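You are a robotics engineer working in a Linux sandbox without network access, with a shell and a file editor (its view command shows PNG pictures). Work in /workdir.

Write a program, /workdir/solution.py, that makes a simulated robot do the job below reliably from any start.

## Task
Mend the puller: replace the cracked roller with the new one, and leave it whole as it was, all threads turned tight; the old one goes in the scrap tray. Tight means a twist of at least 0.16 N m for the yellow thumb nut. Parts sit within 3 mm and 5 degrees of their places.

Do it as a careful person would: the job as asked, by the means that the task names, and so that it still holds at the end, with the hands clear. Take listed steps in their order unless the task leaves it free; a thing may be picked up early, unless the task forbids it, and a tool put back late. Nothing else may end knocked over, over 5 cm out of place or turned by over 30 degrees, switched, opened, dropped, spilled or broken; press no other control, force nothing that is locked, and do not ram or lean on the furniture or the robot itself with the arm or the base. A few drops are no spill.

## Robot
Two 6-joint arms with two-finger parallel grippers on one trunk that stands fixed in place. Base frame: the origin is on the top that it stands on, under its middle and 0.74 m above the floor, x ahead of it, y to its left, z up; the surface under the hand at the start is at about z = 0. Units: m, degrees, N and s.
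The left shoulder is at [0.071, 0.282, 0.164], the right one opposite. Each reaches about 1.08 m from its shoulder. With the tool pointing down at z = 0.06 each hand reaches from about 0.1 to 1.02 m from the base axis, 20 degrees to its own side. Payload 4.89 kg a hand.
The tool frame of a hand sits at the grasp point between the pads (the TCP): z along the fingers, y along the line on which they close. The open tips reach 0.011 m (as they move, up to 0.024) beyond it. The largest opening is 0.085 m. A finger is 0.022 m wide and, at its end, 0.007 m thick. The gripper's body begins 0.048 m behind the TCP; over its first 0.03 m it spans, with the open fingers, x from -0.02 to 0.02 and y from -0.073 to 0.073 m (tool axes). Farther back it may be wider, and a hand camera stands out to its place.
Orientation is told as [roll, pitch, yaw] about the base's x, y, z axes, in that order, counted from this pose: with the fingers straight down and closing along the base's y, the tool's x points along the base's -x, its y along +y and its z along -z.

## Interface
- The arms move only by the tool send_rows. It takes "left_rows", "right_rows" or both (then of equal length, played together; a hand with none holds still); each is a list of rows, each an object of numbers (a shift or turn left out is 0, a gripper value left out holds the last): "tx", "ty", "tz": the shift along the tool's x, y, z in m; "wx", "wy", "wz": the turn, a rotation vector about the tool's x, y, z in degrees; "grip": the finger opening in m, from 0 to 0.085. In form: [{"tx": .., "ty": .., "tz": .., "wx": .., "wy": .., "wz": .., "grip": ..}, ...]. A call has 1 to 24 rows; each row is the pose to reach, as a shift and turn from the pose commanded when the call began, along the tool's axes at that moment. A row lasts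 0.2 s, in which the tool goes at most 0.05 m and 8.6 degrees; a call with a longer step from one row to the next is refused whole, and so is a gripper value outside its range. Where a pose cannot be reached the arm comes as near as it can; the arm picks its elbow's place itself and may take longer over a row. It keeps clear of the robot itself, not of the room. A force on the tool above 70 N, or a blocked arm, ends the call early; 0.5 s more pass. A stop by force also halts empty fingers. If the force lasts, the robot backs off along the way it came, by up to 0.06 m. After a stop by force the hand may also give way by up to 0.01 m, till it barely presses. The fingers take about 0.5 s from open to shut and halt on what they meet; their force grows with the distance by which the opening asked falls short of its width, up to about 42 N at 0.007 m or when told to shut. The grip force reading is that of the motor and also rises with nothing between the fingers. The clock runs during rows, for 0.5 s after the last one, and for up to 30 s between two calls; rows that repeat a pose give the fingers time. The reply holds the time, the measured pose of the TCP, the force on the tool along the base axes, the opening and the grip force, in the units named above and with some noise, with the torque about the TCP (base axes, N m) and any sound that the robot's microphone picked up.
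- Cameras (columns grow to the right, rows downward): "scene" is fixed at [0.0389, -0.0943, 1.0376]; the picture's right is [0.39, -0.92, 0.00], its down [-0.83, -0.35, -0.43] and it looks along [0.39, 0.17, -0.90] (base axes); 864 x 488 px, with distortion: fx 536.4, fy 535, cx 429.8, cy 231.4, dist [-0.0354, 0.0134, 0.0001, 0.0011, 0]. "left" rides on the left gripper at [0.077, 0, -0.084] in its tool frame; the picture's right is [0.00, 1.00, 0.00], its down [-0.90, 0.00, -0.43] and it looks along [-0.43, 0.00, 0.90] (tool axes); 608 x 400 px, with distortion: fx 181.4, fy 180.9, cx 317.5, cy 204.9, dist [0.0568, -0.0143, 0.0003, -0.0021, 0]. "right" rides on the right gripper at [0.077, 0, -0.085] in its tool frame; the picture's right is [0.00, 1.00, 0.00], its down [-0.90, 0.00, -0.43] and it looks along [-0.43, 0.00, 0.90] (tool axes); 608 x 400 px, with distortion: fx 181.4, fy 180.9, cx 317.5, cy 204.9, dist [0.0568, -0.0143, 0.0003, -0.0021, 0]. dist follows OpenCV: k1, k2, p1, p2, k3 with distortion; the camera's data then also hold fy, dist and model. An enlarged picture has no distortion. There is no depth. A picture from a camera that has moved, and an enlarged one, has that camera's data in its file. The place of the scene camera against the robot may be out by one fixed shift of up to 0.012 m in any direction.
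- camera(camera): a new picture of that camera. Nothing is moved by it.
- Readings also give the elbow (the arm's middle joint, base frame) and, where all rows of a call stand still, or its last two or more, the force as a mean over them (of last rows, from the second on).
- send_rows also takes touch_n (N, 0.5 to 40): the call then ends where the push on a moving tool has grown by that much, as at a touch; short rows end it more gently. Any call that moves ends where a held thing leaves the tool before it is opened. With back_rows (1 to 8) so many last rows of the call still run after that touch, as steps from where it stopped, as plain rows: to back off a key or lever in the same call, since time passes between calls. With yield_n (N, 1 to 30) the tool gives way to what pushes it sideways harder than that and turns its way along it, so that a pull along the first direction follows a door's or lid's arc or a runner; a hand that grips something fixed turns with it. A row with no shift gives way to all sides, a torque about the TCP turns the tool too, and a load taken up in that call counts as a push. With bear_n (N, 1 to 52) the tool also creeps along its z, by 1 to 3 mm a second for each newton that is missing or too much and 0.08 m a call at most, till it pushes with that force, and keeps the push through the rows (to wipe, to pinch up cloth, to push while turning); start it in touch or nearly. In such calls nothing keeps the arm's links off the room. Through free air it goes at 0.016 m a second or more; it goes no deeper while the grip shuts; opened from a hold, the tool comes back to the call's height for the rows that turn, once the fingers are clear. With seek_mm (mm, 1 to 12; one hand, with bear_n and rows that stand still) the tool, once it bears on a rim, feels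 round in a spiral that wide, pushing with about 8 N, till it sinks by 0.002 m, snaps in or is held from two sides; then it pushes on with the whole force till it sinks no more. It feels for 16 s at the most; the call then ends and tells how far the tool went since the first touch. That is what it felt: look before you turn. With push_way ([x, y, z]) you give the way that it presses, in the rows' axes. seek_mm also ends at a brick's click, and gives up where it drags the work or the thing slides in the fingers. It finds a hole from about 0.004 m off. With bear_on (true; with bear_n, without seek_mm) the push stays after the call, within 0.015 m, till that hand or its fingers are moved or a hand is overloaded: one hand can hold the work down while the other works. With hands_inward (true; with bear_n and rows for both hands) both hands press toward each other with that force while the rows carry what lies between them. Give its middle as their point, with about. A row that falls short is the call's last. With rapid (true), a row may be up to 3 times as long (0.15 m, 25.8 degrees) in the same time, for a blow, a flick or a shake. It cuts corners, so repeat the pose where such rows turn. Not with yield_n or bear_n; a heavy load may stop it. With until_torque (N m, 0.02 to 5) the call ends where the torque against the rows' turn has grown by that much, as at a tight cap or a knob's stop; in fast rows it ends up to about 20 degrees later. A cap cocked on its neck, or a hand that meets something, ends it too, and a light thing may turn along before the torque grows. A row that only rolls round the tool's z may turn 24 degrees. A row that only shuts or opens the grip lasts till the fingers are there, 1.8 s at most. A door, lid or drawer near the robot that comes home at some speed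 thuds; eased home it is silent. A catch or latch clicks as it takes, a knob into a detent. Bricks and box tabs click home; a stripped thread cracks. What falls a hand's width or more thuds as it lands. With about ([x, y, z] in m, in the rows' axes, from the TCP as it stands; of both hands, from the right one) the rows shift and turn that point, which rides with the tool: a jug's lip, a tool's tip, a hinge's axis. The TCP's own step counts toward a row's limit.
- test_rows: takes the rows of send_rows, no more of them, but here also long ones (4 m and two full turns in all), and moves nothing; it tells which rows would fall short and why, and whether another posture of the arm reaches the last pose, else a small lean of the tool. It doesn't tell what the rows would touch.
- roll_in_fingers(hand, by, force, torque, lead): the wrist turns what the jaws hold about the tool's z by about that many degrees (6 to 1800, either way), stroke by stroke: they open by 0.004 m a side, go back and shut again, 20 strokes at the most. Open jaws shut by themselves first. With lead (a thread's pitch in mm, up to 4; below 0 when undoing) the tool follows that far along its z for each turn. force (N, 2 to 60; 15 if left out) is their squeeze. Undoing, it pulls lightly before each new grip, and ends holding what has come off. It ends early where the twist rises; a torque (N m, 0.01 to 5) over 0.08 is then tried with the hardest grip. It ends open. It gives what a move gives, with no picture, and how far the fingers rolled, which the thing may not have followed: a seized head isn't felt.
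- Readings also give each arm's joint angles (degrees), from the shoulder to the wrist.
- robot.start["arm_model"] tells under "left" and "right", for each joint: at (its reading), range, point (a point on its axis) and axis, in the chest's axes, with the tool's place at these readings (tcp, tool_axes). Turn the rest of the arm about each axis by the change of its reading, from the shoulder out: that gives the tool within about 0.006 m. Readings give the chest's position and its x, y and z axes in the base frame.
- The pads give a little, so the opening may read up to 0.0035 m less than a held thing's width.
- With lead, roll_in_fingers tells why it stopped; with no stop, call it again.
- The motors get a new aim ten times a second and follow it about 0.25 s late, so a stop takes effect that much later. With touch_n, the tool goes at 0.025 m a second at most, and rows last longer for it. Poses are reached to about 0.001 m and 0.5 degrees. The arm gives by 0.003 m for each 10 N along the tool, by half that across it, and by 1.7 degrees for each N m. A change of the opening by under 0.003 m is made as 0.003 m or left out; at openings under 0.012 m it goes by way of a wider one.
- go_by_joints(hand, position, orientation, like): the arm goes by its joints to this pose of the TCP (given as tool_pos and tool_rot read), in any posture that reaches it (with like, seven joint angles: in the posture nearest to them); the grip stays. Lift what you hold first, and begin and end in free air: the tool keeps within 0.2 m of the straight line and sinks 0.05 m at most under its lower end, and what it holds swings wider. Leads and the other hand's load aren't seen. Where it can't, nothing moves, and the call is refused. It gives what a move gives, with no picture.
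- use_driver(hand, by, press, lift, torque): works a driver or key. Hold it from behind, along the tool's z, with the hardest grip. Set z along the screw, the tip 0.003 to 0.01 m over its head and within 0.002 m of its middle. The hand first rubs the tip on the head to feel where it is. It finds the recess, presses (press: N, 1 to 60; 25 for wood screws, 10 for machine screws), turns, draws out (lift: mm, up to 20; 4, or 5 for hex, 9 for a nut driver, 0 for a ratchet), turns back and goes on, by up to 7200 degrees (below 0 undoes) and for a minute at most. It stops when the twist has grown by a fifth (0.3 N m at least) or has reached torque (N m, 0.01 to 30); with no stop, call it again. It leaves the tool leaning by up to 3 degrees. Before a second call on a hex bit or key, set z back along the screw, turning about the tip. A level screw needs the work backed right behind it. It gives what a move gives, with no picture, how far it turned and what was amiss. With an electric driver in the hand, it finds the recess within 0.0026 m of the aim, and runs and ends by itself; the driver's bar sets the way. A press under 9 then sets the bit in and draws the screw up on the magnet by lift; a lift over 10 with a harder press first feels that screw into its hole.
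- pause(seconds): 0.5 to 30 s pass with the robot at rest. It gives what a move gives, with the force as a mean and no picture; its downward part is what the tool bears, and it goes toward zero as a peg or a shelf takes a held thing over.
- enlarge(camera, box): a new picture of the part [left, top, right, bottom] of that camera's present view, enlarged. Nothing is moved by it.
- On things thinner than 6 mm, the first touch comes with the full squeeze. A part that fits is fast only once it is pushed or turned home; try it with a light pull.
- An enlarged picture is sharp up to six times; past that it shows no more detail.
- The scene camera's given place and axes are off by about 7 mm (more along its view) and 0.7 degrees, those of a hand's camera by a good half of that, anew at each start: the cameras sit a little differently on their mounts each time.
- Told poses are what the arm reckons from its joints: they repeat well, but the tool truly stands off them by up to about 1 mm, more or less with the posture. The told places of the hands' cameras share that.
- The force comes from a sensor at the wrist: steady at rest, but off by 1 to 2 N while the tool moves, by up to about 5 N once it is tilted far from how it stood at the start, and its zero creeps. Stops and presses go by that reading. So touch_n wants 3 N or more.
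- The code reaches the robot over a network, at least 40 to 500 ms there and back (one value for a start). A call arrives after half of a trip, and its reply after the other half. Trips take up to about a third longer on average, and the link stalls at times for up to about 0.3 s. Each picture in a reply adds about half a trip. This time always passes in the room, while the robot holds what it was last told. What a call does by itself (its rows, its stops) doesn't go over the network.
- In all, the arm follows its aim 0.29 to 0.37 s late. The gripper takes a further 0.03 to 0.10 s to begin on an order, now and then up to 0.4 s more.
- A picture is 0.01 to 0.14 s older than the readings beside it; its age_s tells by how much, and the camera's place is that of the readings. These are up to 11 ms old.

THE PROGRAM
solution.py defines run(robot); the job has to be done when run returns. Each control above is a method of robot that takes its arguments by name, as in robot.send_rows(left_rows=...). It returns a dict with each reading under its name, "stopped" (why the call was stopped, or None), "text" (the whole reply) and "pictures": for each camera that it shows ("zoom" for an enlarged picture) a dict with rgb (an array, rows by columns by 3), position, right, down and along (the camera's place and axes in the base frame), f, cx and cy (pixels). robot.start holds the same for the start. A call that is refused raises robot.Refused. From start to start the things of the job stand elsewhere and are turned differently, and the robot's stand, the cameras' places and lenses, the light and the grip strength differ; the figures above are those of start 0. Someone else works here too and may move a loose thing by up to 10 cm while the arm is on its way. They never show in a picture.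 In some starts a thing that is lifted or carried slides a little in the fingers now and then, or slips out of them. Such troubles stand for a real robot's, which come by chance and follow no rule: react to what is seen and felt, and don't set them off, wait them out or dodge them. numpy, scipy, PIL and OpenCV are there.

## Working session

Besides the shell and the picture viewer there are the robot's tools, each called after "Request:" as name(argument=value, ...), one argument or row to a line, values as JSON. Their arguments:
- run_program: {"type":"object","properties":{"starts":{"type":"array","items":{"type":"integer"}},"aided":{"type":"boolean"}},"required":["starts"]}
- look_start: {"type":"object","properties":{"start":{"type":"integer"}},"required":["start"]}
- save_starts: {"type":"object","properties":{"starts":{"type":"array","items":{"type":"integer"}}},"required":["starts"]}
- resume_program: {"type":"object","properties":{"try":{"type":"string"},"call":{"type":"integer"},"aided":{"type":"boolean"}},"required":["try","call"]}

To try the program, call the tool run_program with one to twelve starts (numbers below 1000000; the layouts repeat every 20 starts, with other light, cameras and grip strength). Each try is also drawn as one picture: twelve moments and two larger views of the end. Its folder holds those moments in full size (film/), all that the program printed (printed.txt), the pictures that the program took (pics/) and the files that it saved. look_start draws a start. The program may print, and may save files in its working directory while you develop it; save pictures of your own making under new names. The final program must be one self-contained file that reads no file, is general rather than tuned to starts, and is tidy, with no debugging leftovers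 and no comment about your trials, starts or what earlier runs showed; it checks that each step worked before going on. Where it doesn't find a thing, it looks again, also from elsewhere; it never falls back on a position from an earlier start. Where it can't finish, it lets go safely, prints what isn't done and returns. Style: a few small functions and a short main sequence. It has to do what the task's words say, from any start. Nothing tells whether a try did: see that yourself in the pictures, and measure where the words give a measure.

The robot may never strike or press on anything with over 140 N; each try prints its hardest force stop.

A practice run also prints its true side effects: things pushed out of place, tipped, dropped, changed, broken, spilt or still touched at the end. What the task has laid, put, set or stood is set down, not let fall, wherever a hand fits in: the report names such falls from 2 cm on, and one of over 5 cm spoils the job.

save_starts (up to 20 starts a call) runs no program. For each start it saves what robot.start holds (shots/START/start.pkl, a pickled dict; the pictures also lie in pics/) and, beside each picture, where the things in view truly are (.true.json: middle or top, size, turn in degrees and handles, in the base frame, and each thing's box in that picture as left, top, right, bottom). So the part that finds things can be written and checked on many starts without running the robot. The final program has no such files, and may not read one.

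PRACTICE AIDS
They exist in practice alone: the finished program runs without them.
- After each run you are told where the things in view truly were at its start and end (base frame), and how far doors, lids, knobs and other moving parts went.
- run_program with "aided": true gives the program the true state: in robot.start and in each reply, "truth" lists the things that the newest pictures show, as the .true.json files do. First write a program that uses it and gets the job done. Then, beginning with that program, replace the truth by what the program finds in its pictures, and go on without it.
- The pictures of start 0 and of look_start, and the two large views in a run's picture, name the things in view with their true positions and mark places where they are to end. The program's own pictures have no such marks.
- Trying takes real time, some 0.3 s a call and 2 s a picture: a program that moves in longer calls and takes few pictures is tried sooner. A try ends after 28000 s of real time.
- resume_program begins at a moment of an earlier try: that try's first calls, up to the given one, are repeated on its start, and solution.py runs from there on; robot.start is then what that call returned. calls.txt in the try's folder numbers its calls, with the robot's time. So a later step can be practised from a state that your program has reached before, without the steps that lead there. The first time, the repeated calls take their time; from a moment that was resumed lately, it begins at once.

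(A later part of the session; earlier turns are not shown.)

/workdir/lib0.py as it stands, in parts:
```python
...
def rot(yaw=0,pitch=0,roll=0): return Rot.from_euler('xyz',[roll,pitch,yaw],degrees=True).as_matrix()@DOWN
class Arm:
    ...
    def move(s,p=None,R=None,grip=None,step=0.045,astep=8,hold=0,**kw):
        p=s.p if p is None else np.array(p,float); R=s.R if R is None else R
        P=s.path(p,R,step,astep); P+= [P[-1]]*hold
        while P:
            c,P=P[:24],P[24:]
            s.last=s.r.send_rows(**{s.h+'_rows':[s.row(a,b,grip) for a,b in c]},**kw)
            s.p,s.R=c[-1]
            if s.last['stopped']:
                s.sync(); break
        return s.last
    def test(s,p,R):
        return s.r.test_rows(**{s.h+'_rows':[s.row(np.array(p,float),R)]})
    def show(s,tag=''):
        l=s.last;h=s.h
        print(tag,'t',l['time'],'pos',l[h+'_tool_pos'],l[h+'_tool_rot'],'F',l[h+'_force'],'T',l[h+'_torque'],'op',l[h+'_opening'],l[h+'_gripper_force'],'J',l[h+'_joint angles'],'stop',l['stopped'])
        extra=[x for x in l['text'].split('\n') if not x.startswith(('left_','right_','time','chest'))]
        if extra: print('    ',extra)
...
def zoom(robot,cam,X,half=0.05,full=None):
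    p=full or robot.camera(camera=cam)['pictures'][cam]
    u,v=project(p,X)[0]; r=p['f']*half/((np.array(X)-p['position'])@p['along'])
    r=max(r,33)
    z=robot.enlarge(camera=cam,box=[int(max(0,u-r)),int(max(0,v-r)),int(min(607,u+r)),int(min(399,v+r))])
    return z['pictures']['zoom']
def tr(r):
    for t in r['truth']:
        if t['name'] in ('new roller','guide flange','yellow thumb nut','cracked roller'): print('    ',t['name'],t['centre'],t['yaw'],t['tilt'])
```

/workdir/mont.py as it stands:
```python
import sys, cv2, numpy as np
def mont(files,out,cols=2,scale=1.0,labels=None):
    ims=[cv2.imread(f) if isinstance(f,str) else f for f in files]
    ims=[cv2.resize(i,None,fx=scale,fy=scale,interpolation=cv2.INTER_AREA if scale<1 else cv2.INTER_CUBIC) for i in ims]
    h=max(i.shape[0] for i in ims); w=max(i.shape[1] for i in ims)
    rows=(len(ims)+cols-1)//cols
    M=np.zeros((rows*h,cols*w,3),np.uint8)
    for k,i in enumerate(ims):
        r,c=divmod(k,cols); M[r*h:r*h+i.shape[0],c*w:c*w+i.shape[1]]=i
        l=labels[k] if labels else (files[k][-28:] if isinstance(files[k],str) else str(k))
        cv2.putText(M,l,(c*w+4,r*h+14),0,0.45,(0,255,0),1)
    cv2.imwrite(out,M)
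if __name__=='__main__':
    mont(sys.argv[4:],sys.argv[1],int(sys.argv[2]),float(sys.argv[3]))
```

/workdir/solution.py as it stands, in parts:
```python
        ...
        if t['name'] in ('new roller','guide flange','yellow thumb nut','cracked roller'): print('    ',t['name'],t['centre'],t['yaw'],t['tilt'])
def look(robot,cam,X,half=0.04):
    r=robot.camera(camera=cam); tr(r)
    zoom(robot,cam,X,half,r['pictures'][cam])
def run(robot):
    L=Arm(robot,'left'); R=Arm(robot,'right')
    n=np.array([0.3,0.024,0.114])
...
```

```bash
cd /workdir; grep -v 'joints allow' runs/006_start0/printed.txt | cut -c1-260 | head -90; python3 mont.py v/a.png 3 1 $(ls runs/006_start0/pics/*zoom.png | tail -10);  cat runs/006_start0/calls.txt | tail -66 | tr '\n' ';'
```

```text
 t 224.1 pos [0.3004, -0.1301, 0.1404] [0.1, -45.1, 90.2] F [2.0, 1.1, -1.5] T [0.02, 0.21, 0.14] op 0.0853 0.0 J [-3.7, -25.8, 0.0, 151.4, 121.6, 45.0, -95.6] stop None
     new roller [0.343, 0.23, 0.02] 41.0 0
     guide flange [0.3, 0.024, 0.098] -90.0 0
     yellow thumb nut [0.3, 0.024, 0.162] -90.0 1
     cracked roller [0.3, 0.024, 0.07] -90.0 0
 t 232.4 pos [0.1998, 0.1501, 0.0398] [0.0, 0.0, 90.0] F [-0.2, 0.1, 0.4] T [-0.03, -0.04, -0.03] op 0.0299 41.7 J [36.5, -10.9, 0.0, 150.7, 139.9, 90.0, 126.4] stop None
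nut down t 234.2 pos [0.1999, 0.1493, 0.0254] [0.0, 0.0, 90.0] F [0.1, 0.2, 0.5] T [-0.04, 0.0, -0.02] op 0.0299 42.6 J [36.6, -7.6, 0.0, 151.8, 144.3, 90.0, 126.5] stop stopped in row 6 (left hand): the force on the tool changed by as much as was asked; the c
 t 235.2 pos [0.1998, 0.1493, 0.0253] [0.0, 0.0, 90.0] F [0.1, 0.5, 0.5] T [-0.08, 0.01, -0.02] op 0.0455 0.0 J [36.5, -7.5, 0.0, 151.8, 144.3, 90.0, 126.5] stop None
     new roller [0.343, 0.23, 0.02] 41.0 0
     guide flange [0.3, 0.024, 0.098] -90.0 0
     yellow thumb nut [0.2, 0.149, 0.008] -90.0 0
     cracked roller [0.3, 0.024, 0.07] -90.0 0
     new roller [0.343, 0.23, 0.02] 41.0 0
     guide flange [0.3, 0.024, 0.098] -90.0 0
     yellow thumb nut [0.2, 0.149, 0.008] -90.0 0
     cracked roller [0.3, 0.024, 0.07] -90.0 0
 t 241.6 pos [0.3004, 0.0244, 0.1193] [-0.1, 0.1, 90.0] F [-0.3, 0.0, 0.7] T [-0.03, -0.06, -0.01] op 0.0504 0.1 J [41.9, 3.2, 0.0, 122.3, 125.5, 90.0, 131.9] stop None
shut t 242.7 pos [0.3004, 0.0244, 0.1195] [-0.1, 0.1, 90.0] F [0.0, -0.4, 1.2] T [-0.01, 0.0, -0.02] op 0.0247 41.7 J [41.9, 3.1, 0.0, 122.3, 125.6, 90.0, 131.9] stop None
     new roller [0.343, 0.23, 0.02] 41.0 0
     guide flange [0.3, 0.024, 0.098] -90.0 0
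     yellow thumb nut [0.2, 0.149, 0.008] -90.0 0
     cracked roller [0.3, 0.024, 0.07] -90.0 0
lift t 243.8 pos [0.3001, 0.0244, 0.1233] [-0.1, 0.1, 90.0] F [0.4, 0.1, -0.5] T [-0.05, 0.06, -0.03] op 0.0247 41.6 J [41.9, 2.7, 0.0, 122.0, 124.8, 90.0, 131.9] stop None
lift t 244.6 pos [0.3003, 0.0247, 0.1275] [-0.1, 0.1, 90.0] F [0.2, -0.3, -0.3] T [0.03, 0.03, -0.03] op 0.0247 41.8 J [41.9, 2.4, 0.0, 121.7, 124.2, 90.0, 131.9] stop None
lift t 245.5 pos [0.3004, 0.0244, 0.1314] [-0.1, 0.1, 90.0] F [0.0, 0.2, -0.5] T [-0.03, 0.01, -0.02] op 0.0247 42.4 J [41.9, 2.0, 0.0, 121.3, 123.5, 90.0, 131.9] stop None
lift t 246.4 pos [0.3, 0.0246, 0.1355] [-0.1, 0.1, 90.0] F [0.1, -0.1, -0.1] T [0.0, 0.01, -0.02] op 0.0247 42.5 J [41.9, 1.7, 0.0, 121.0, 122.7, 90.0, 131.9] stop None
 t 247.8 pos [0.3001, 0.0247, 0.1696] [-0.1, 0.1, 90.0] F [0.1, 0.3, -0.5] T [-0.07, 0.01, -0.01] op 0.0247 41.2 J [41.9, -1.0, 0.0, 117.9, 117.0, 90.0, 131.9] stop None
     new roller [0.343, 0.23, 0.02] 41.0 0
     guide flange [0.3, 0.024, 0.149] -90.0 0
     yellow thumb nut [0.2, 0.149, 0.008] -90.0 0
     cracked roller [0.3, 0.024, 0.07] -90.0 0
flange down t 252.1 pos [0.1998, 0.2403, 0.0513] [-0.1, 0.1, 90.0] F [0.2, -0.2, 0.0] T [0.01, 0.01, -0.01] op 0.0247 41.2 J [16.0, -34.3, 0.0, 158.8, 124.6, 90.0, 106.0] stop None
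     new roller [0.343, 0.23, 0.02] 41.0 0
     guide flange [0.203, 0.239, 0.008] -90.0 0
     yellow thumb nut [0.2, 0.149, 0.008] -90.0 0
     cracked roller [0.3, 0.024, 0.07] -90.0 0
     new roller [0.343, 0.23, 0.02] 41.0 0
     guide flange [0.203, 0.239, 0.008] -90.0 0
     yellow thumb nut [0.2, 0.149, 0.008] -90.0 0
     cracked roller [0.3, 0.024, 0.07] -90.0 0
     new roller [0.343, 0.23, 0.02] 41.0 0
     guide flange [0.203, 0.239, 0.008] -90.0 0
     yellow thumb nut [0.2, 0.149, 0.008] -90.0 0
     cracked roller [0.3, 0.024, 0.07] -90.0 0
     new roller [0.343, 0.23, 0.02] 41.0 0
     guide flange [0.203, 0.239, 0.008] -90.0 0
     yellow thumb nut [0.2, 0.149, 0.008] -90.0 0
     cracked roller [0.3, 0.024, 0.07] -90.0 0
 t 266.1 pos [0.2995, 0.0245, 0.1246] [-0.1, -0.1, -89.8] F [0.0, -0.2, 0.9] T [0.02, 0.0, -0.01] op 0.0705 0.0 J [41.9, 2.6, 0.0, 121.9, 124.5, 89.9, -47.9] stop None
shut t 267.4 pos [0.2998, 0.0244, 0.1248] [0.1, -0.1, -89.8] F [2.2, -0.4, 0.7] T [0.05, 0.14, 0.16] op 0.0075 41.7 J [41.9, 2.6, 0.0, 121.9, 124.7, 89.9, -47.9] stop None
     new roller [0.343, 0.23, 0.02] 41.0 0
     guide flange [0.203, 0.239, 0.008] -90.0 0
     yellow thumb nut [0.2, 0.149, 0.008] -90.0 0
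     cracked roller [0.3, 0.024, 0.07] -90.0 0
lift t 268.5 pos [0.2998, 0.0244, 0.1248] [0.0, -0.1, -89.8] F [1.1, -1.3, -7.3] T [0.16, -0.04, -0.05] op 0.0075 41.7 J [41.8, 2.6, 0.0, 121.9, 124.6, 89.9, -47.9] stop None
lift t 269.3 pos [0.2998, 0.0244, 0.1248] [0.0, -0.1, -89.8] F [4.9, -4.7, -22.0] T [0.01, -0.27, 0.04] op 0.0075 41.6 J [41.9, 2.6, 0.0, 121.9, 124.6, 89.9, -47.9] stop None
lift t 270.2 pos [0.2998, 0.0244, 0.1248] [0.0, -0.1, -89.8] F [7.8, -7.0, -32.8] T [-0.18, -0.27, -0.01] op 0.0075 41.4 J [41.9, 2.6, 0.0, 121.9, 124.5, 89.9, -47.9] stop None
lift t 271.1 pos [0.2998, 0.0244, 0.1248] [-0.1, -0.1, -89.8] F [9.7, -9.1, -42.6] T [-0.2, -0.27, -0.04] op 0.0075 42.0 J [41.8, 2.6, 0.0, 121.9, 124.5, 89.9, -47.9] stop None
lift t 271.9 pos [0.2998, 0.0244, 0.1248] [-0.1, -0.1, -89.8] F [12.6, -12.0, -53.7] T [-0.24, -0.23, 0.03] op 0.0075 41.7 J [41.8, 2.6, 0.0, 121.9, 124.5, 89.9, -47.9] stop None
lift t 272.8 pos [0.2998, 0.0244, 0.1248] [-0.1, -0.1, -89.8] F [15.3, -14.8, -64.1] T [-0.28, -0.29, -0.01] op 0.0075 41.5 J [41.8, 2.6, 0.0, 121.8, 124.5, 89.9, -48.0] stop None
lift t 273.7 pos [0.2998, 0.0244, 0.1248] [0.0, -0.1, -89.8] F [0.8, 0.2, 0.6] T [-0.01, 0.09, 0.11] op 0.0075 41.4 J [41.8, 2.6, 0.0, 121.9, 124.5, 89.9, -48.0] stop stopped in row 1 (left hand): the force on the tool passed its limit at 78 N (the readings ar
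lift t 274.6 pos [0.2998, 0.0244, 0.1248] [0.0, -0.1, -89.8] F [2.7, -2.4, -8.4] T [-0.03, 0.04, 0.12] op 0.0075 41.4 J [41.8, 2.6, 0.0, 121.9, 124.6, 89.9, -48.0] stop None
 t 276.0 pos [0.3003, 0.0248, 0.126] [-0.1, -0.1, -89.8] F [1.2, 2.1, -10.5] T [-0.1, 0.22, 0.03] op 0.0075 41.6 J [41.8, 2.5, 0.0, 121.7, 124.2, 89.9, -48.0] stop stopped in row 4 (left hand): the force on the tool passed its limit at 86 N (the readings are f
     new roller [0.343, 0.23, 0.02] 41.0 0
     guide flange [0.203, 0.239, 0.008] -90.0 0
     yellow thumb nut [0.2, 0.149, 0.008] -90.0 0
     cracked roller [0.3, 0.024, 0.07] -90.0 0
     new roller [0.343, 0.23, 0.02] 41.0 0
     guide flange [0.203, 0.239, 0.008] -90.0 0
     yellow thumb nut [0.2, 0.149, 0.008] -90.0 0
     cracked roller [0.3, 0.024, 0.07] -90.0 0
32 216.4 s enlarge;33 217.9 s send_rows;34 219.2 s send_rows;35 222.3 s send_rows;36 224.1 s send_rows;37 224.2 s camera;38 224.4 s enlarge;39 226.3 s send_rows;40 229.4 s send_rows;41 230.9 s send_rows;42 232.4 s send_rows;43 234.2 s send_rows;44 235.2 s send_rows;45 236.1 s send_rows;46 236.2 s camera;47 236.3 s enlarge;48 237.6 s send_rows;49 239.1 s send_rows;50 239.2 s camera;51 239.3 s enlarge;52 241.6 s send_rows;53 242.7 s send_rows;54 242.7 s camera;55 242.9 s enlarge;56 243.8 s send_rows;57 244.6 s send_rows;58 245.5 s send_rows;59 246.4 s send_rows;60 247.8 s send_rows;61 247.9 s camera;62 248.0 s enlarge;63 250.0 s send_rows;64 251.2 s send_rows;65 252.1 s send_rows;66 253.2 s send_rows;67 254.2 s send_rows;68 254.3 s camera;69 254.4 s enlarge;70 255.7 s send_rows;71 257.8 s send_rows;72 257.8 s camera;73 257.9 s enlarge;74 261.1 s send_rows;75 261.1 s camera;76 261.3 s enlarge;77 264.4 s send_rows;78 264.4 s camera;79 264.6 s enlarge;80 266.1 s send_rows;81 267.4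 s send_rows;82 267.4 s camera;83 267.6 s enlarge;84 268.5 s send_rows;85 269.3 s send_rows;86 270.2 s send_rows;87 271.1 s send_rows;88 271.9 s send_rows;89 272.8 s send_rows;90 273.7 s send_rows;91 274.6 s send_rows;92 276.0 s send_rows;93 276.1 s camera;94 276.2 s enlarge;95 277.2 s send_rows;96 277.3 s camera;97 277.4 s enlarge;
```

View /workdir/v/a.png

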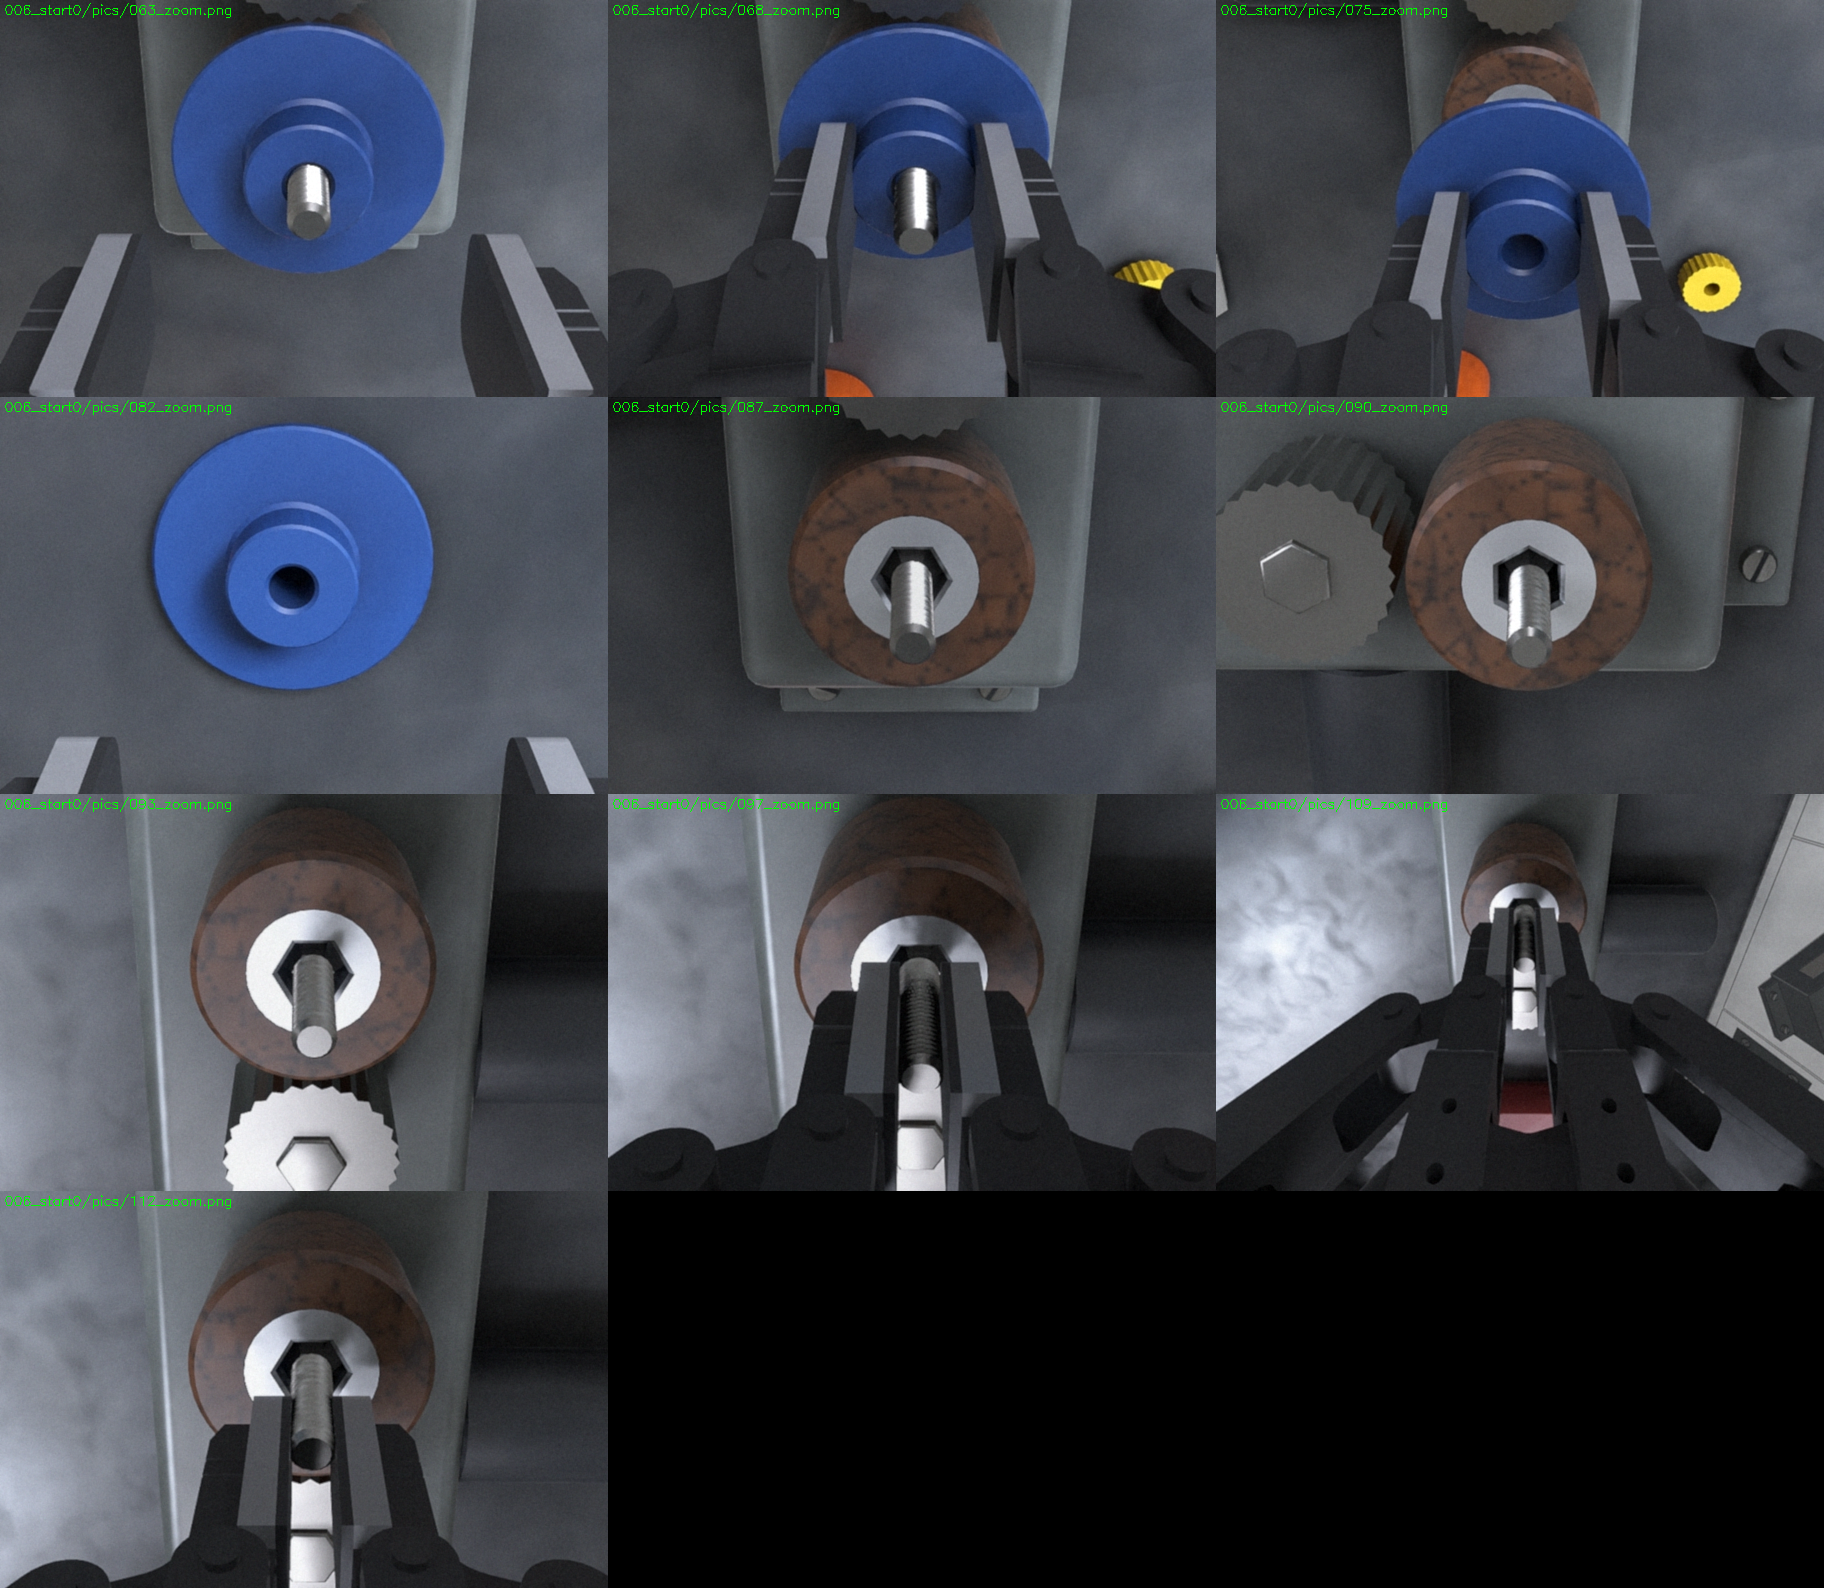

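```bash
cd /workdir; grep -A1 -E 'flange down|nut down' runs/006_start0/printed.txt; python3 mont.py v/a.png 2 1.4 $(ls runs/006_start0/pics/*zoom.png | tail -12 | head -2)
```

```text
nut down t 234.2 pos [0.1999, 0.1493, 0.0254] [0.0, 0.0, 90.0] F [0.1, 0.2, 0.5] T [-0.04, 0.0, -0.02] op 0.0299 42.6 J [36.6, -7.6, 0.0, 151.8, 144.3, 90.0, 126.5] stop stopped in row 6 (left hand): the force on the tool changed by as much as was asked; the commanded pose now lies on the row's line, as far along as the tool got
     ["left joints allow a turn about the tool's z of: [300.0, -40.0]", "stopped in row 6 (left hand): the force on the tool changed by as much as was asked; the commanded pose now lies on the row's line, as far along as the tool got"]
--
flange down t 252.1 pos [0.1998, 0.2403, 0.0513] [-0.1, 0.1, 90.0] F [0.2, -0.2, 0.0] T [0.01, 0.01, -0.01] op 0.0247 41.2 J [16.0, -34.3, 0.0, 158.8, 124.6, 90.0, 106.0] stop None
     ["left hand out of reach, approached as far as the arm can: row 1 (row 1: the arm would meet the robot's body; short by 0.004 m and 0.0 degrees)", "left joints allow a turn about the tool's z of: [90.0, 0.0]"]
```

View /workdir/v/a.png

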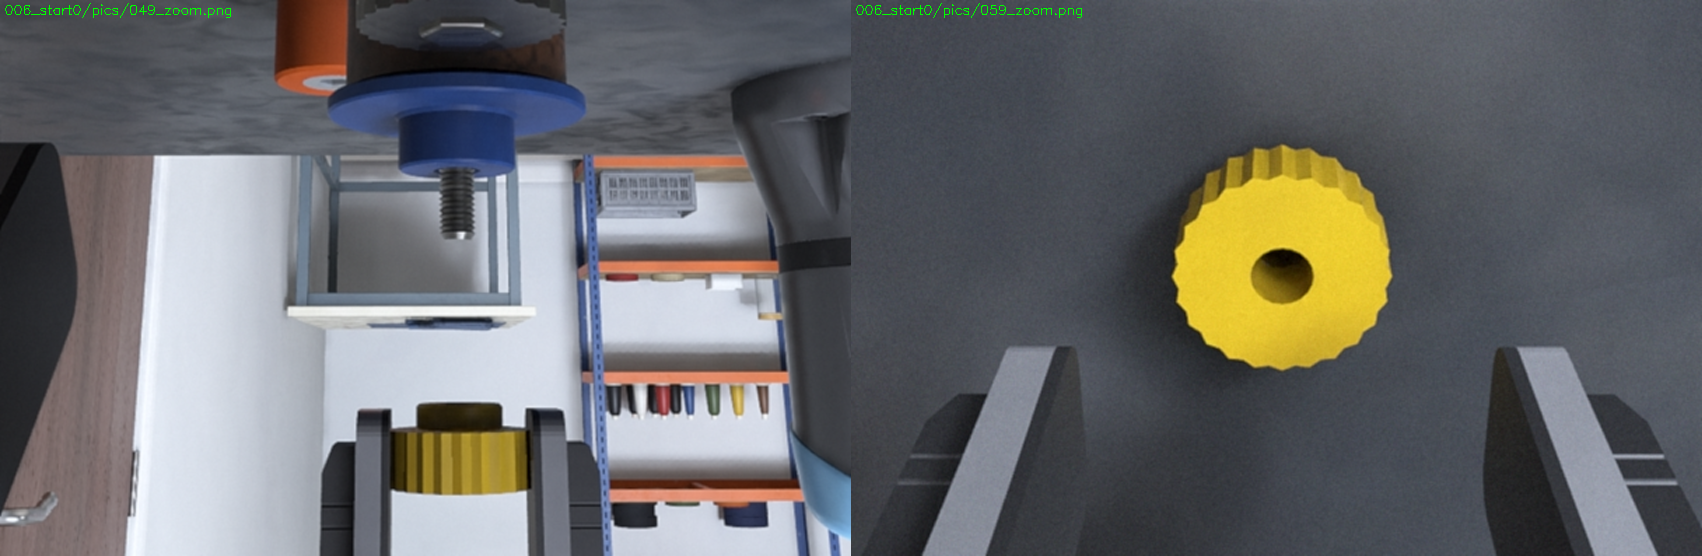

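```bash
cd /workdir; python3 - <<'E'
s=open('lib0.py').read()
s=s.replace("""            if s.last['stopped']:
""","""            if 'out of reach' in s.last['text']:
                s.show('SHORT'); raise RuntimeError('short')
            if s.last['stopped']:
""")
s=s.replace("""('left_','right_','time','chest'))""","""('left_','right_','time','chest','left joints','right joints','head pan','stopped'))""")
s+='''
def look(robot,cam,X,half=0.04):
    r=robot.camera(camera=cam); tr(r)
    zoom(robot,cam,X,half,r['pictures'][cam])
'''
open('lib0.py','w').write(s)
E
cat > body.py <<'E'
def run(robot):
    L=Arm(robot,'left'); R=Arm(robot,'right')
    L.move([0.3,0.024,0.088],rot(-90),grip=0.07,step=0.02); L.show()
    L.move(grip=0.0); L.show('shut'); look(robot,'left',[0.3,0.024,0.09])
    for k in range(8):
        L.move(L.p+[0,0,0.004]); L.show('lift')
    L.move([0.3,0.024,0.17],step=0.01); L.show(); look(robot,'left',[0.3,0.024,0.13],0.06)
    R.move([0.38,-0.6,0.35]); R.show()
    L.move([0.3,-0.27,0.17]); L.move([0.3,-0.27,0.06]); look(robot,'left',[0.3,-0.27,0.01],0.08)
    L.move([0.3,-0.27,0.03],step=0.004,touch_n=4); L.show('old down')
    L.move(grip=0.065); L.move([0.3,-0.27,0.15]); look(robot,'left',[0.3,-0.27,0.01],0.08)
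    L.move([0.3,-0.27,0.17]);L.move([0.3,0.024,0.17],grip=0.085); L.move([0.3,0.024,0.14]); look(robot,'left',[0.3,0.024,0.085],0.04)
    L.move([0.3,0.1,0.17],rot(-90)); 
    L.move([0.3,0.1,0.12],rot(-90)@Rot.from_euler('y',-35,degrees=True).as_matrix()); look(robot,'left',[0.3,0.024,0.085],0.05)
    L.move([0.3,0.1,0.17],rot(-90)); 
    L.move([0.343,0.23,0.17]); L.move([0.343,0.23,0.09],rot(-79)); look(robot,'left',[0.343,0.23,0.04],0.04)
    L.move([0.343,0.23,0.04],step=0.02); L.move(grip=0); L.show('new'); 
    L.move([0.343,0.23,0.18]); look(robot,'left',[0.343,0.23,0.18],0.04)
    L.move([0.3,0.024,0.18],rot(-90)); L.move([0.3,0.024,0.168]); look(robot,'left',[0.3,0.024,0.16],0.04)
E
cat lib0.py body.py > solution.py
```

```text
(no output)
```

Request:
resume_program(
  try="runs/006_start0",
  call=77,
  aided=true,
)

```text
start 0: the program crashed; ended at 281 s after 18 calls; force stops 0; side effects: wp worn is still touched; picture: runs/007_start0/film.png
truly, at the start (base frame, m): new roller middle [0.343, 0.23, 0.02], turned 41.0 degrees; guide flange middle [0.3, 0.024, 0.098], turned -90.0 degrees; yellow thumb nut middle [0.3, 0.024, 0.114], turned -90.0 degrees; cracked roller middle [0.3, 0.024, 0.07], turned -90.0 degrees; scrap tray top [0.3, -0.27, 0.004], turned 90.0 degrees; leaflet middle [0.546, -0.043, 0.133], turned -93.0 degrees; thread cone middle [0.453, -0.4, 0.068], turned 3.0 degrees; scrap tray middle [0.3, -0.27, 0.015], turned -90.0 degrees
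truly, at the end (base frame, m): new roller middle [0.343, 0.23, 0.02], turned 41.0 degrees; guide flange middle [0.203, 0.239, 0.008], turned -90.0 degrees; yellow thumb nut middle [0.2, 0.149, 0.008], turned -90.0 degrees; cracked roller middle [0.3, -0.27, 0.127], turned -90.0 degrees; scrap tray top [0.3, -0.27, 0.004], turned 90.0 degrees; scrap tray middle [0.3, -0.27, 0.015], turned -90.0 degrees; thread cone middle [0.453, -0.4, 0.068], turned 3.0 degrees; leaflet middle [0.546, -0.043, 0.133], turned -93.0 degrees
 stop None
lift t 270.6 pos [0.2999, 0.0247, 0.1002] [0.0, -0.2, -89.8] F [0.5, -0.3, -1.3] T [0.01, 0.06, -0.03] op 0.0499 41.3 J [41.8, 4.9, 0.0, 123.9, 128.9, 89.9, -48.0] stop None
lift t 271.4 pos [0.2999, 0.0249, 0.1039] [0.0, -0.1, -89.8] F [-0.1, -0.5, -0.6] T [0.07, -0.02, -0.03] op 0.0499 41.8 J [41.8, 4.5, 0.0, 123.6, 128.2, 89.9, -48.0] stop None
lift t 272.3 pos [0.3, 0.0249, 0.1078] [0.0, -0.2, -89.8] F [0.2, 0.3, -1.1] T [-0.06, 0.03, -0.03] op 0.0499 41.8 J [41.8, 4.1, 0.0, 123.3, 127.5, 89.9, -48.0] stop None
lift t 273.2 pos [0.3, 0.0247, 0.1118] [0.0, -0.2, -89.8] F [-0.1, -0.3, -1.5] T [0.02, -0.02, -0.03] op 0.0499 41.6 J [41.8, 3.8, 0.0, 123.0, 126.8, 89.9, -48.0] stop None
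lift t 274.0 pos [0.3, 0.0246, 0.1158] [0.0, -0.2, -89.8] F [0.0, -0.9, -1.6] T [0.11, 0.0, -0.01] op 0.0499 41.6 J [41.8, 3.4, 0.0, 122.6, 126.1, 89.9, -48.0] stop None
lift t 274.9 pos [0.3, 0.0246, 0.12] [0.0, -0.2, -89.8] F [-0.3, 0.1, -0.6] T [-0.03, -0.05, -0.01] op 0.0499 41.6 J [41.8, 3.0, 0.0, 122.3, 125.4, 89.9, -48.0] stop None
 t 276.6 pos [0.2997, 0.0242, 0.1699] [0.0, -0.1, -89.8] F [-0.1, 0.2, -1.1] T [-0.04, -0.01, -0.03] op 0.0499 41.8 J [41.9, -1.0, 0.0, 117.9, 116.9, 89.9, -48.0] stop None
     new roller [0.343, 0.23, 0.02] 41.0 0
     guide flange [0.203, 0.239, 0.008] -90.0 0
     yellow thumb nut [0.2, 0.149, 0.008] -90.0 0
     cracked roller [0.3, 0.024, 0.152] -90.0 0
 t 278.4 pos [0.3801, -0.6007, 0.3499] [0.1, 0.0, 0.0] F [-0.2, 0.0, 0.2] T [-0.01, -0.01, -0.02] op 0.0853 0.2 J [-50.9, -20.4, 0.0, 106.1, 85.6, 89.9, -50.9] stop None
SHORT t 281.5 pos [0.3, -0.2695, 0.1451] [0.0, 0.0, -89.8] F [-0.1, -0.2, -0.8] T [0.02, -0.02, -0.03] op 0.0499 41.1 J [60.2, 35.3, 0.0, 73.1, 108.3, 90.0, -29.6] stop None
     ['left hand out of reach, approached as far as the arm can: row 1 (row 1: the arm would meet the other arm; short by 0.012 m and 0.0 degrees)']
Traceback (most recent call last):
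  File "solution.py", line 71, in run
    L.move([0.3,-0.27,0.17]); L.move([0.3,-0.27,0.06]); look(robot,'left',[0.3,-0.27,0.01],0.08)
                              ~~~~~~^^^^^^^^^^^^^^^^^^
  File "solution.py", line 32, in move
    s.show('SHORT'); raise RuntimeError('short')
                     ^^^^^^^^^^^^^^^^^^^^^^^^^^^
RuntimeError: short
```

```bash
cd /workdir; head -8 runs/007_start0/printed.txt | cut -c1-220; tail -8 runs/007_start0/calls.txt | tr '\n' ';'; cat > body.py <<'E'
def run(robot):
    L=Arm(robot,'left'); R=Arm(robot,'right')
    R.move([0.55,-0.35,0.55]); R.show()
    L.move([0.3,-0.24,0.17]); L.move([0.3,-0.24,0.06]); look(robot,'left',[0.3,-0.27,0.01],0.08)
    L.move([0.3,-0.24,0.03],step=0.004,touch_n=4); L.show('old down')
    L.move(grip=0.062); L.move([0.3,-0.24,0.15]); look(robot,'left',[0.3,-0.27,0.01],0.08)
    L.move([0.3,-0.24,0.17]);L.move([0.3,0.024,0.17],grip=0.085); L.move([0.3,0.024,0.14]); look(robot,'left',[0.3,0.024,0.085],0.04)
    L.move([0.3,0.1,0.17],rot(-90)); 
    L.move([0.3,0.1,0.12],rot(-90)@Rot.from_euler('y',-35,degrees=True).as_matrix()); look(robot,'left',[0.3,0.024,0.085],0.05)
    L.move([0.3,0.1,0.17],rot(-90)); 
    L.move([0.343,0.23,0.17]); L.move([0.343,0.23,0.09],rot(-79)); look(robot,'left',[0.343,0.23,0.04],0.04)
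    L.move([0.343,0.23,0.04],step=0.02); L.move(grip=0); L.show('new'); 
    L.move([0.343,0.23,0.18]); look(robot,'left',[0.343,0.23,0.18],0.04)
    L.move([0.3,0.024,0.18],rot(-90)); L.move([0.3,0.024,0.168]); look(robot,'left',[0.3,0.024,0.16],0.04)
E
cat lib0.py body.py > solution.py
```

```text
 t 266.0 pos [0.3, 0.0248, 0.0878] [0.0, -0.1, -89.8] F [0.1, -0.5, 1.2] T [0.05, 0.01, -0.01] op 0.0705 0.0 J [41.8, 6.2, 0.0, 124.7, 131.0, 89.9, -48.0] stop None
shut t 267.7 pos [0.2999, 0.0249, 0.0881] [0.0, -0.2, -89.8] F [0.2, 0.1, 0.7] T [0.01, 0.05, -0.01] op 0.0499 42.0 J [41.8, 6.1, 0.0, 124.7, 131.0, 89.9, -48.0] stop None
     new roller [0.343, 0.23, 0.02] 41.0 0
     guide flange [0.203, 0.239, 0.008] -90.0 0
     yellow thumb nut [0.2, 0.149, 0.008] -90.0 0
     cracked roller [0.3, 0.024, 0.07] -90.0 0
lift t 268.8 pos [0.2998, 0.025, 0.0916] [-0.1, -0.1, -89.8] F [0.3, 0.0, -1.1] T [0.0, 0.01, -0.02] op 0.0499 41.3 J [41.8, 5.8, 0.0, 124.5, 130.3, 89.9, -48.0] stop None
lift t 269.7 pos [0.2999, 0.0246, 0.0956] [0.0, -0.2, -89.8] F [-0.2, -0.2, -0.9] T [0.0, -0.05, -0.02] op 0.0499 41.6 J [41.8, 5.4, 0.0, 124.2, 129.6, 89.9, -48.0] stop None
88 274.0 s send_rows;89 274.9 s send_rows;90 276.6 s send_rows;91 276.6 s camera;92 276.8 s enlarge;93 278.4 s send_rows;94 280.6 s send_rows;95 281.5 s send_rows;
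```

Request:
resume_program(
  try="runs/007_start0",
  call=90,
  aided=true,
)

```text
start 0: the program ran to its end; ended at 306 s after 33 calls; force stops 0; side effects: wp roller is still touched; picture: runs/008_start0/film.png
truly, at the start (base frame, m): new roller middle [0.343, 0.23, 0.02], turned 41.0 degrees; guide flange middle [0.3, 0.024, 0.098], turned -90.0 degrees; yellow thumb nut middle [0.3, 0.024, 0.114], turned -90.0 degrees; cracked roller middle [0.3, 0.024, 0.07], turned -90.0 degrees; scrap tray top [0.3, -0.27, 0.004], turned 90.0 degrees; leaflet middle [0.546, -0.043, 0.133], turned -93.0 degrees; thread cone middle [0.453, -0.4, 0.068], turned 3.0 degrees; scrap tray middle [0.3, -0.27, 0.015], turned -90.0 degrees
truly, at the end (base frame, m): new roller middle [0.3, 0.024, 0.148], turned 30.0 degrees; guide flange middle [0.203, 0.239, 0.008], turned -90.0 degrees; yellow thumb nut middle [0.2, 0.149, 0.008], turned -90.0 degrees; cracked roller middle [0.3, -0.24, 0.024], turned -90.0 degrees; scrap tray top [0.3, -0.27, 0.004], turned 90.0 degrees; leaflet middle [0.546, -0.043, 0.133], turned -93.0 degrees; scrap tray middle [0.3, -0.27, 0.015], turned -90.0 degrees
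 t 278.6 pos [0.5494, -0.3497, 0.5499] [-0.1, 0.0, 0.0] F [-0.6, -0.3, 0.0] T [0.02, -0.09, -0.04] op 0.0853 0.1 J [-7.5, 5.6, 0.0, 52.8, 58.5, 90.1, -7.5] stop None
     new roller [0.343, 0.23, 0.02] 41.0 0
     guide flange [0.203, 0.239, 0.008] -90.0 0
     yellow thumb nut [0.2, 0.149, 0.008] -90.0 0
     cracked roller [0.3, -0.24, 0.041] -90.0 0
old down t 284.2 pos [0.3002, -0.2396, 0.042] [0.0, 0.0, -89.8] F [-0.4, 0.2, 0.3] T [-0.14, -0.12, -0.01] op 0.0499 41.6 J [59.0, 37.9, 0.0, 85.4, 123.3, 90.0, -30.9] stop stopped in row 7 (left hand): the force on the tool changed by as much as was asked; the commanded pose now lies on the row's line, as far along as the tool got
     new roller [0.343, 0.23, 0.02] 41.0 0
     guide flange [0.203, 0.239, 0.008] -90.0 0
     yellow thumb nut [0.2, 0.149, 0.008] -90.0 0
     cracked roller [0.3, -0.24, 0.024] -90.0 0
     new roller [0.343, 0.23, 0.02] 41.0 0
     guide flange [0.203, 0.239, 0.008] -90.0 0
     yellow thumb nut [0.2, 0.149, 0.008] -90.0 0
     cracked roller [0.3, -0.24, 0.024] -90.0 0
     new roller [0.343, 0.23, 0.02] 41.0 0
     guide flange [0.203, 0.239, 0.008] -90.0 0
     yellow thumb nut [0.2, 0.149, 0.008] -90.0 0
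     cracked roller [0.3, -0.24, 0.024] -90.0 0
     new roller [0.343, 0.23, 0.02] 41.0 0
     guide flange [0.203, 0.239, 0.008] -90.0 0
     yellow thumb nut [0.2, 0.149, 0.008] -90.0 0
     cracked roller [0.3, -0.24, 0.024] -90.0 0
new t 301.1 pos [0.3435, 0.23, 0.041] [0.1, 0.1, -79.2] F [0.3, -0.4, -0.2] T [0.05, 0.03, -0.01] op 0.0499 41.3 J [10.8, -4.4, 0.0, 145.5, 141.2, 90.1, -68.4] stop None
     new roller [0.343, 0.23, 0.16] 41.0 0
     guide flange [0.203, 0.239, 0.008] -90.0 0
     yellow thumb nut [0.2, 0.149, 0.008] -90.0 0
     cracked roller [0.3, -0.24, 0.024] -90.0 0
     new roller [0.3, 0.024, 0.148] 30.0 0
     guide flange [0.203, 0.239, 0.008] -90.0 0
     yellow thumb nut [0.2, 0.149, 0.008] -90.0 0
     cracked roller [0.3, -0.24, 0.024] -90.0 0
```

```bash
cd /workdir; python3 mont.py v/a.png 3 1 $(ls runs/008_start0/pics/*zoom.png | tail -7);  tail -5 runs/008_start0/calls.txt | tr '\n' ';'; ls runs/008_start0/pics/*zoom.png | tail -7
```

```text
119 302.7 s enlarge;120 304.6 s send_rows;121 305.5 s send_rows;122 305.5 s camera;123 305.7 s enlarge;runs/008_start0/pics/114_zoom.png
runs/008_start0/pics/119_zoom.png
runs/008_start0/pics/124_zoom.png
runs/008_start0/pics/129_zoom.png
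runs/008_start0/pics/134_zoom.png
runs/008_start0/pics/139_zoom.png
runs/008_start0/pics/143_zoom.png
```

View /workdir/v/a.png

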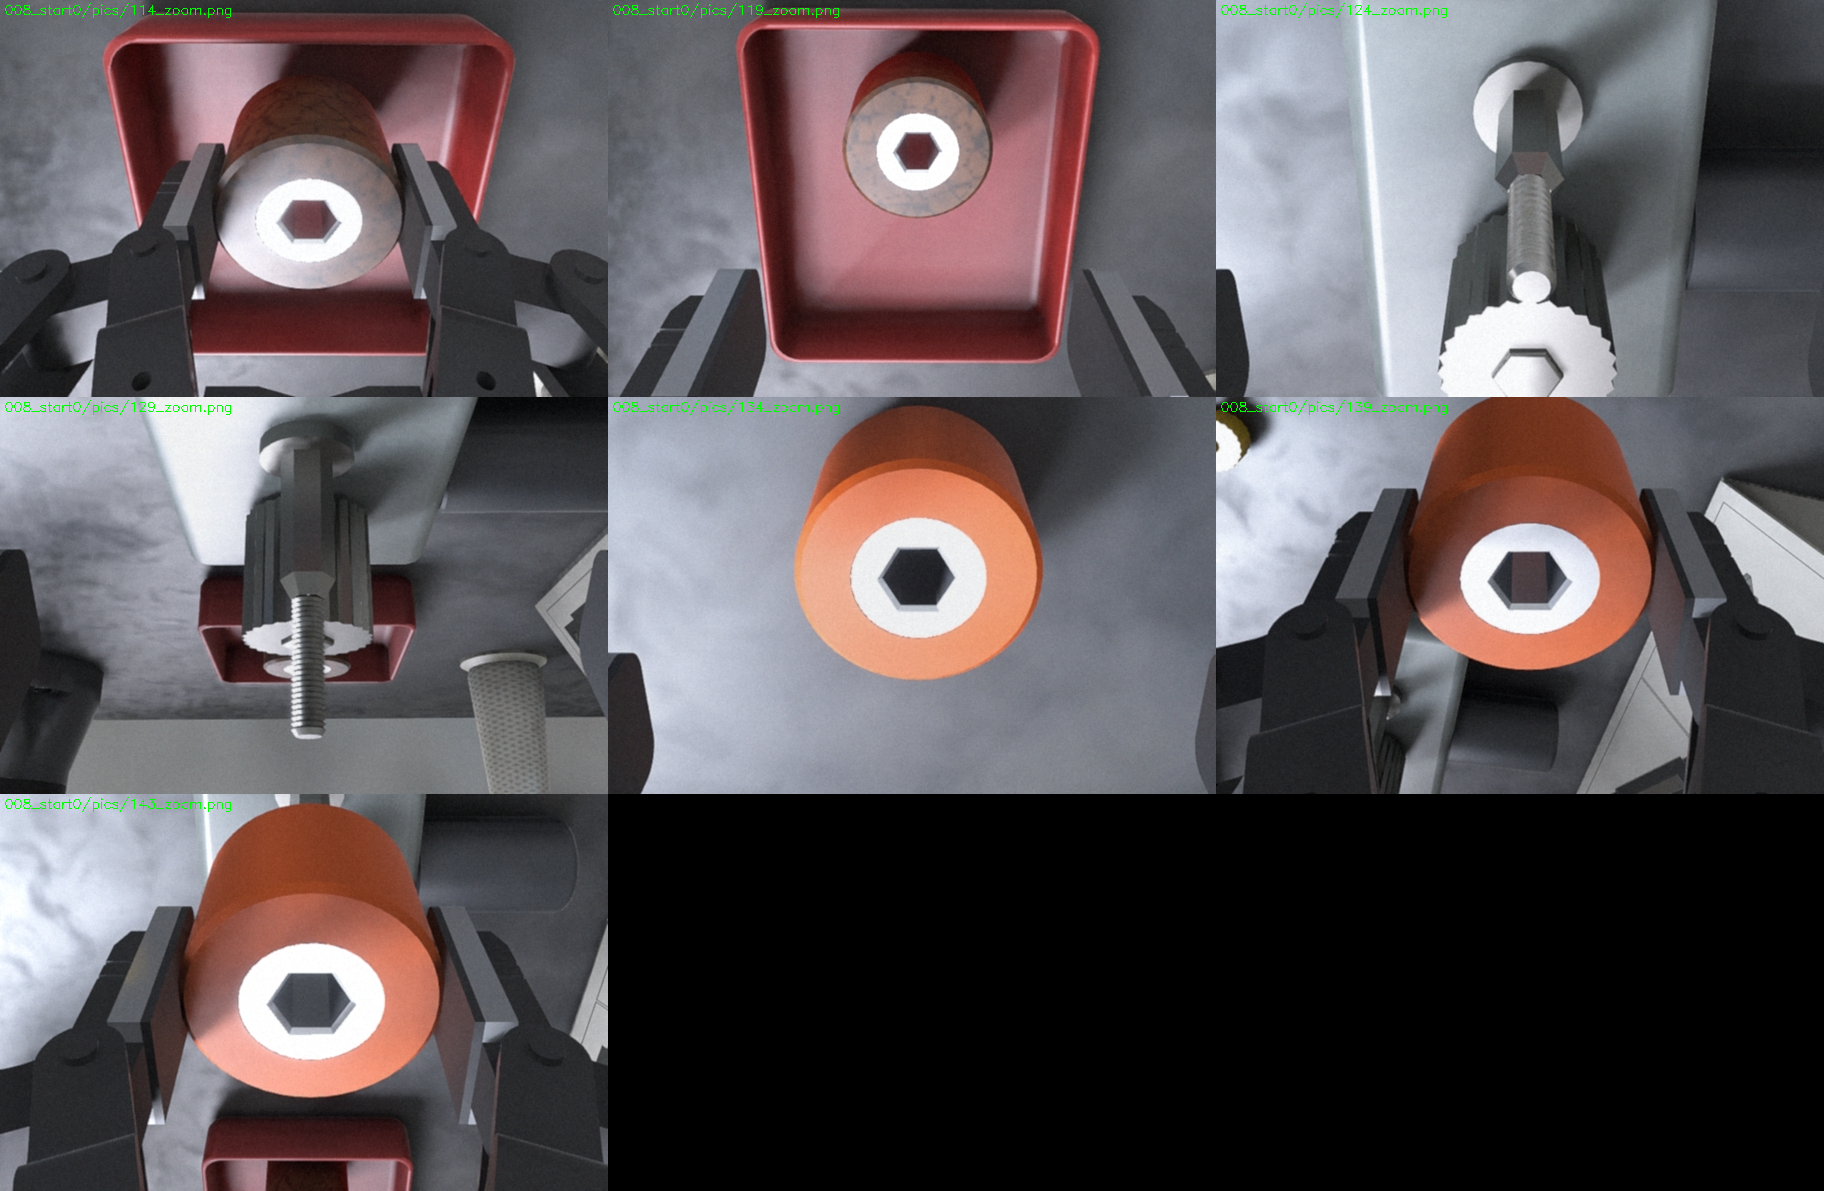

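```bash
cd /workdir; cat > body.py <<'E'
def run(robot):
    L=Arm(robot,'left'); R=Arm(robot,'right')
    S=np.array([0.3,0.024,0])
    for dx,dy,dyaw in ((0,0,30),(0,0,12),(0,0,6),(0.002,0,0),(0,0.003,0),(0,0,0)):
        L.move(S+[dx,dy,0.168],rot(-90+dyaw))
        L.move(S+[dx,dy,0.08],step=0.005,touch_n=6); L.show(f'ins {dx} {dy} {dyaw}')
        r=robot.camera(camera='left'); tr(r)
        if (dx,dy,dyaw)!=(0,0,0): L.move([L.p[0],L.p[1],0.168],step=0.02)
    L.move(grip=0.065); L.move(S+[0,0,0.16]); look(robot,'left',S+[0,0,0.09])
    L.move([0.203,0.239,0.16],rot(-90),grip=0.045)
    F=np.array([0.203,0.239,0])
    Rl=rot(-130)@Rot.from_euler('y',0,degrees=True).as_matrix()
    for yaw in (-90,-60,-30,0,30,60,90,120):
        print(yaw,L.test(F+[0,0,0.03],rot(yaw))['text'])
    N=np.array([0.2,0.149,0])
    L.move(N+[0,0,0.16]); L.move(N+[0,0,0.026]); L.move(grip=0); L.show('nut'); L.move(N+[0,0,0.16]); L.move(S+[0,0,0.16]); 
    look(robot,'left',S+[0,0,0.13])
E
cat lib0.py body.py > solution.py
```

```text
(no output)
```

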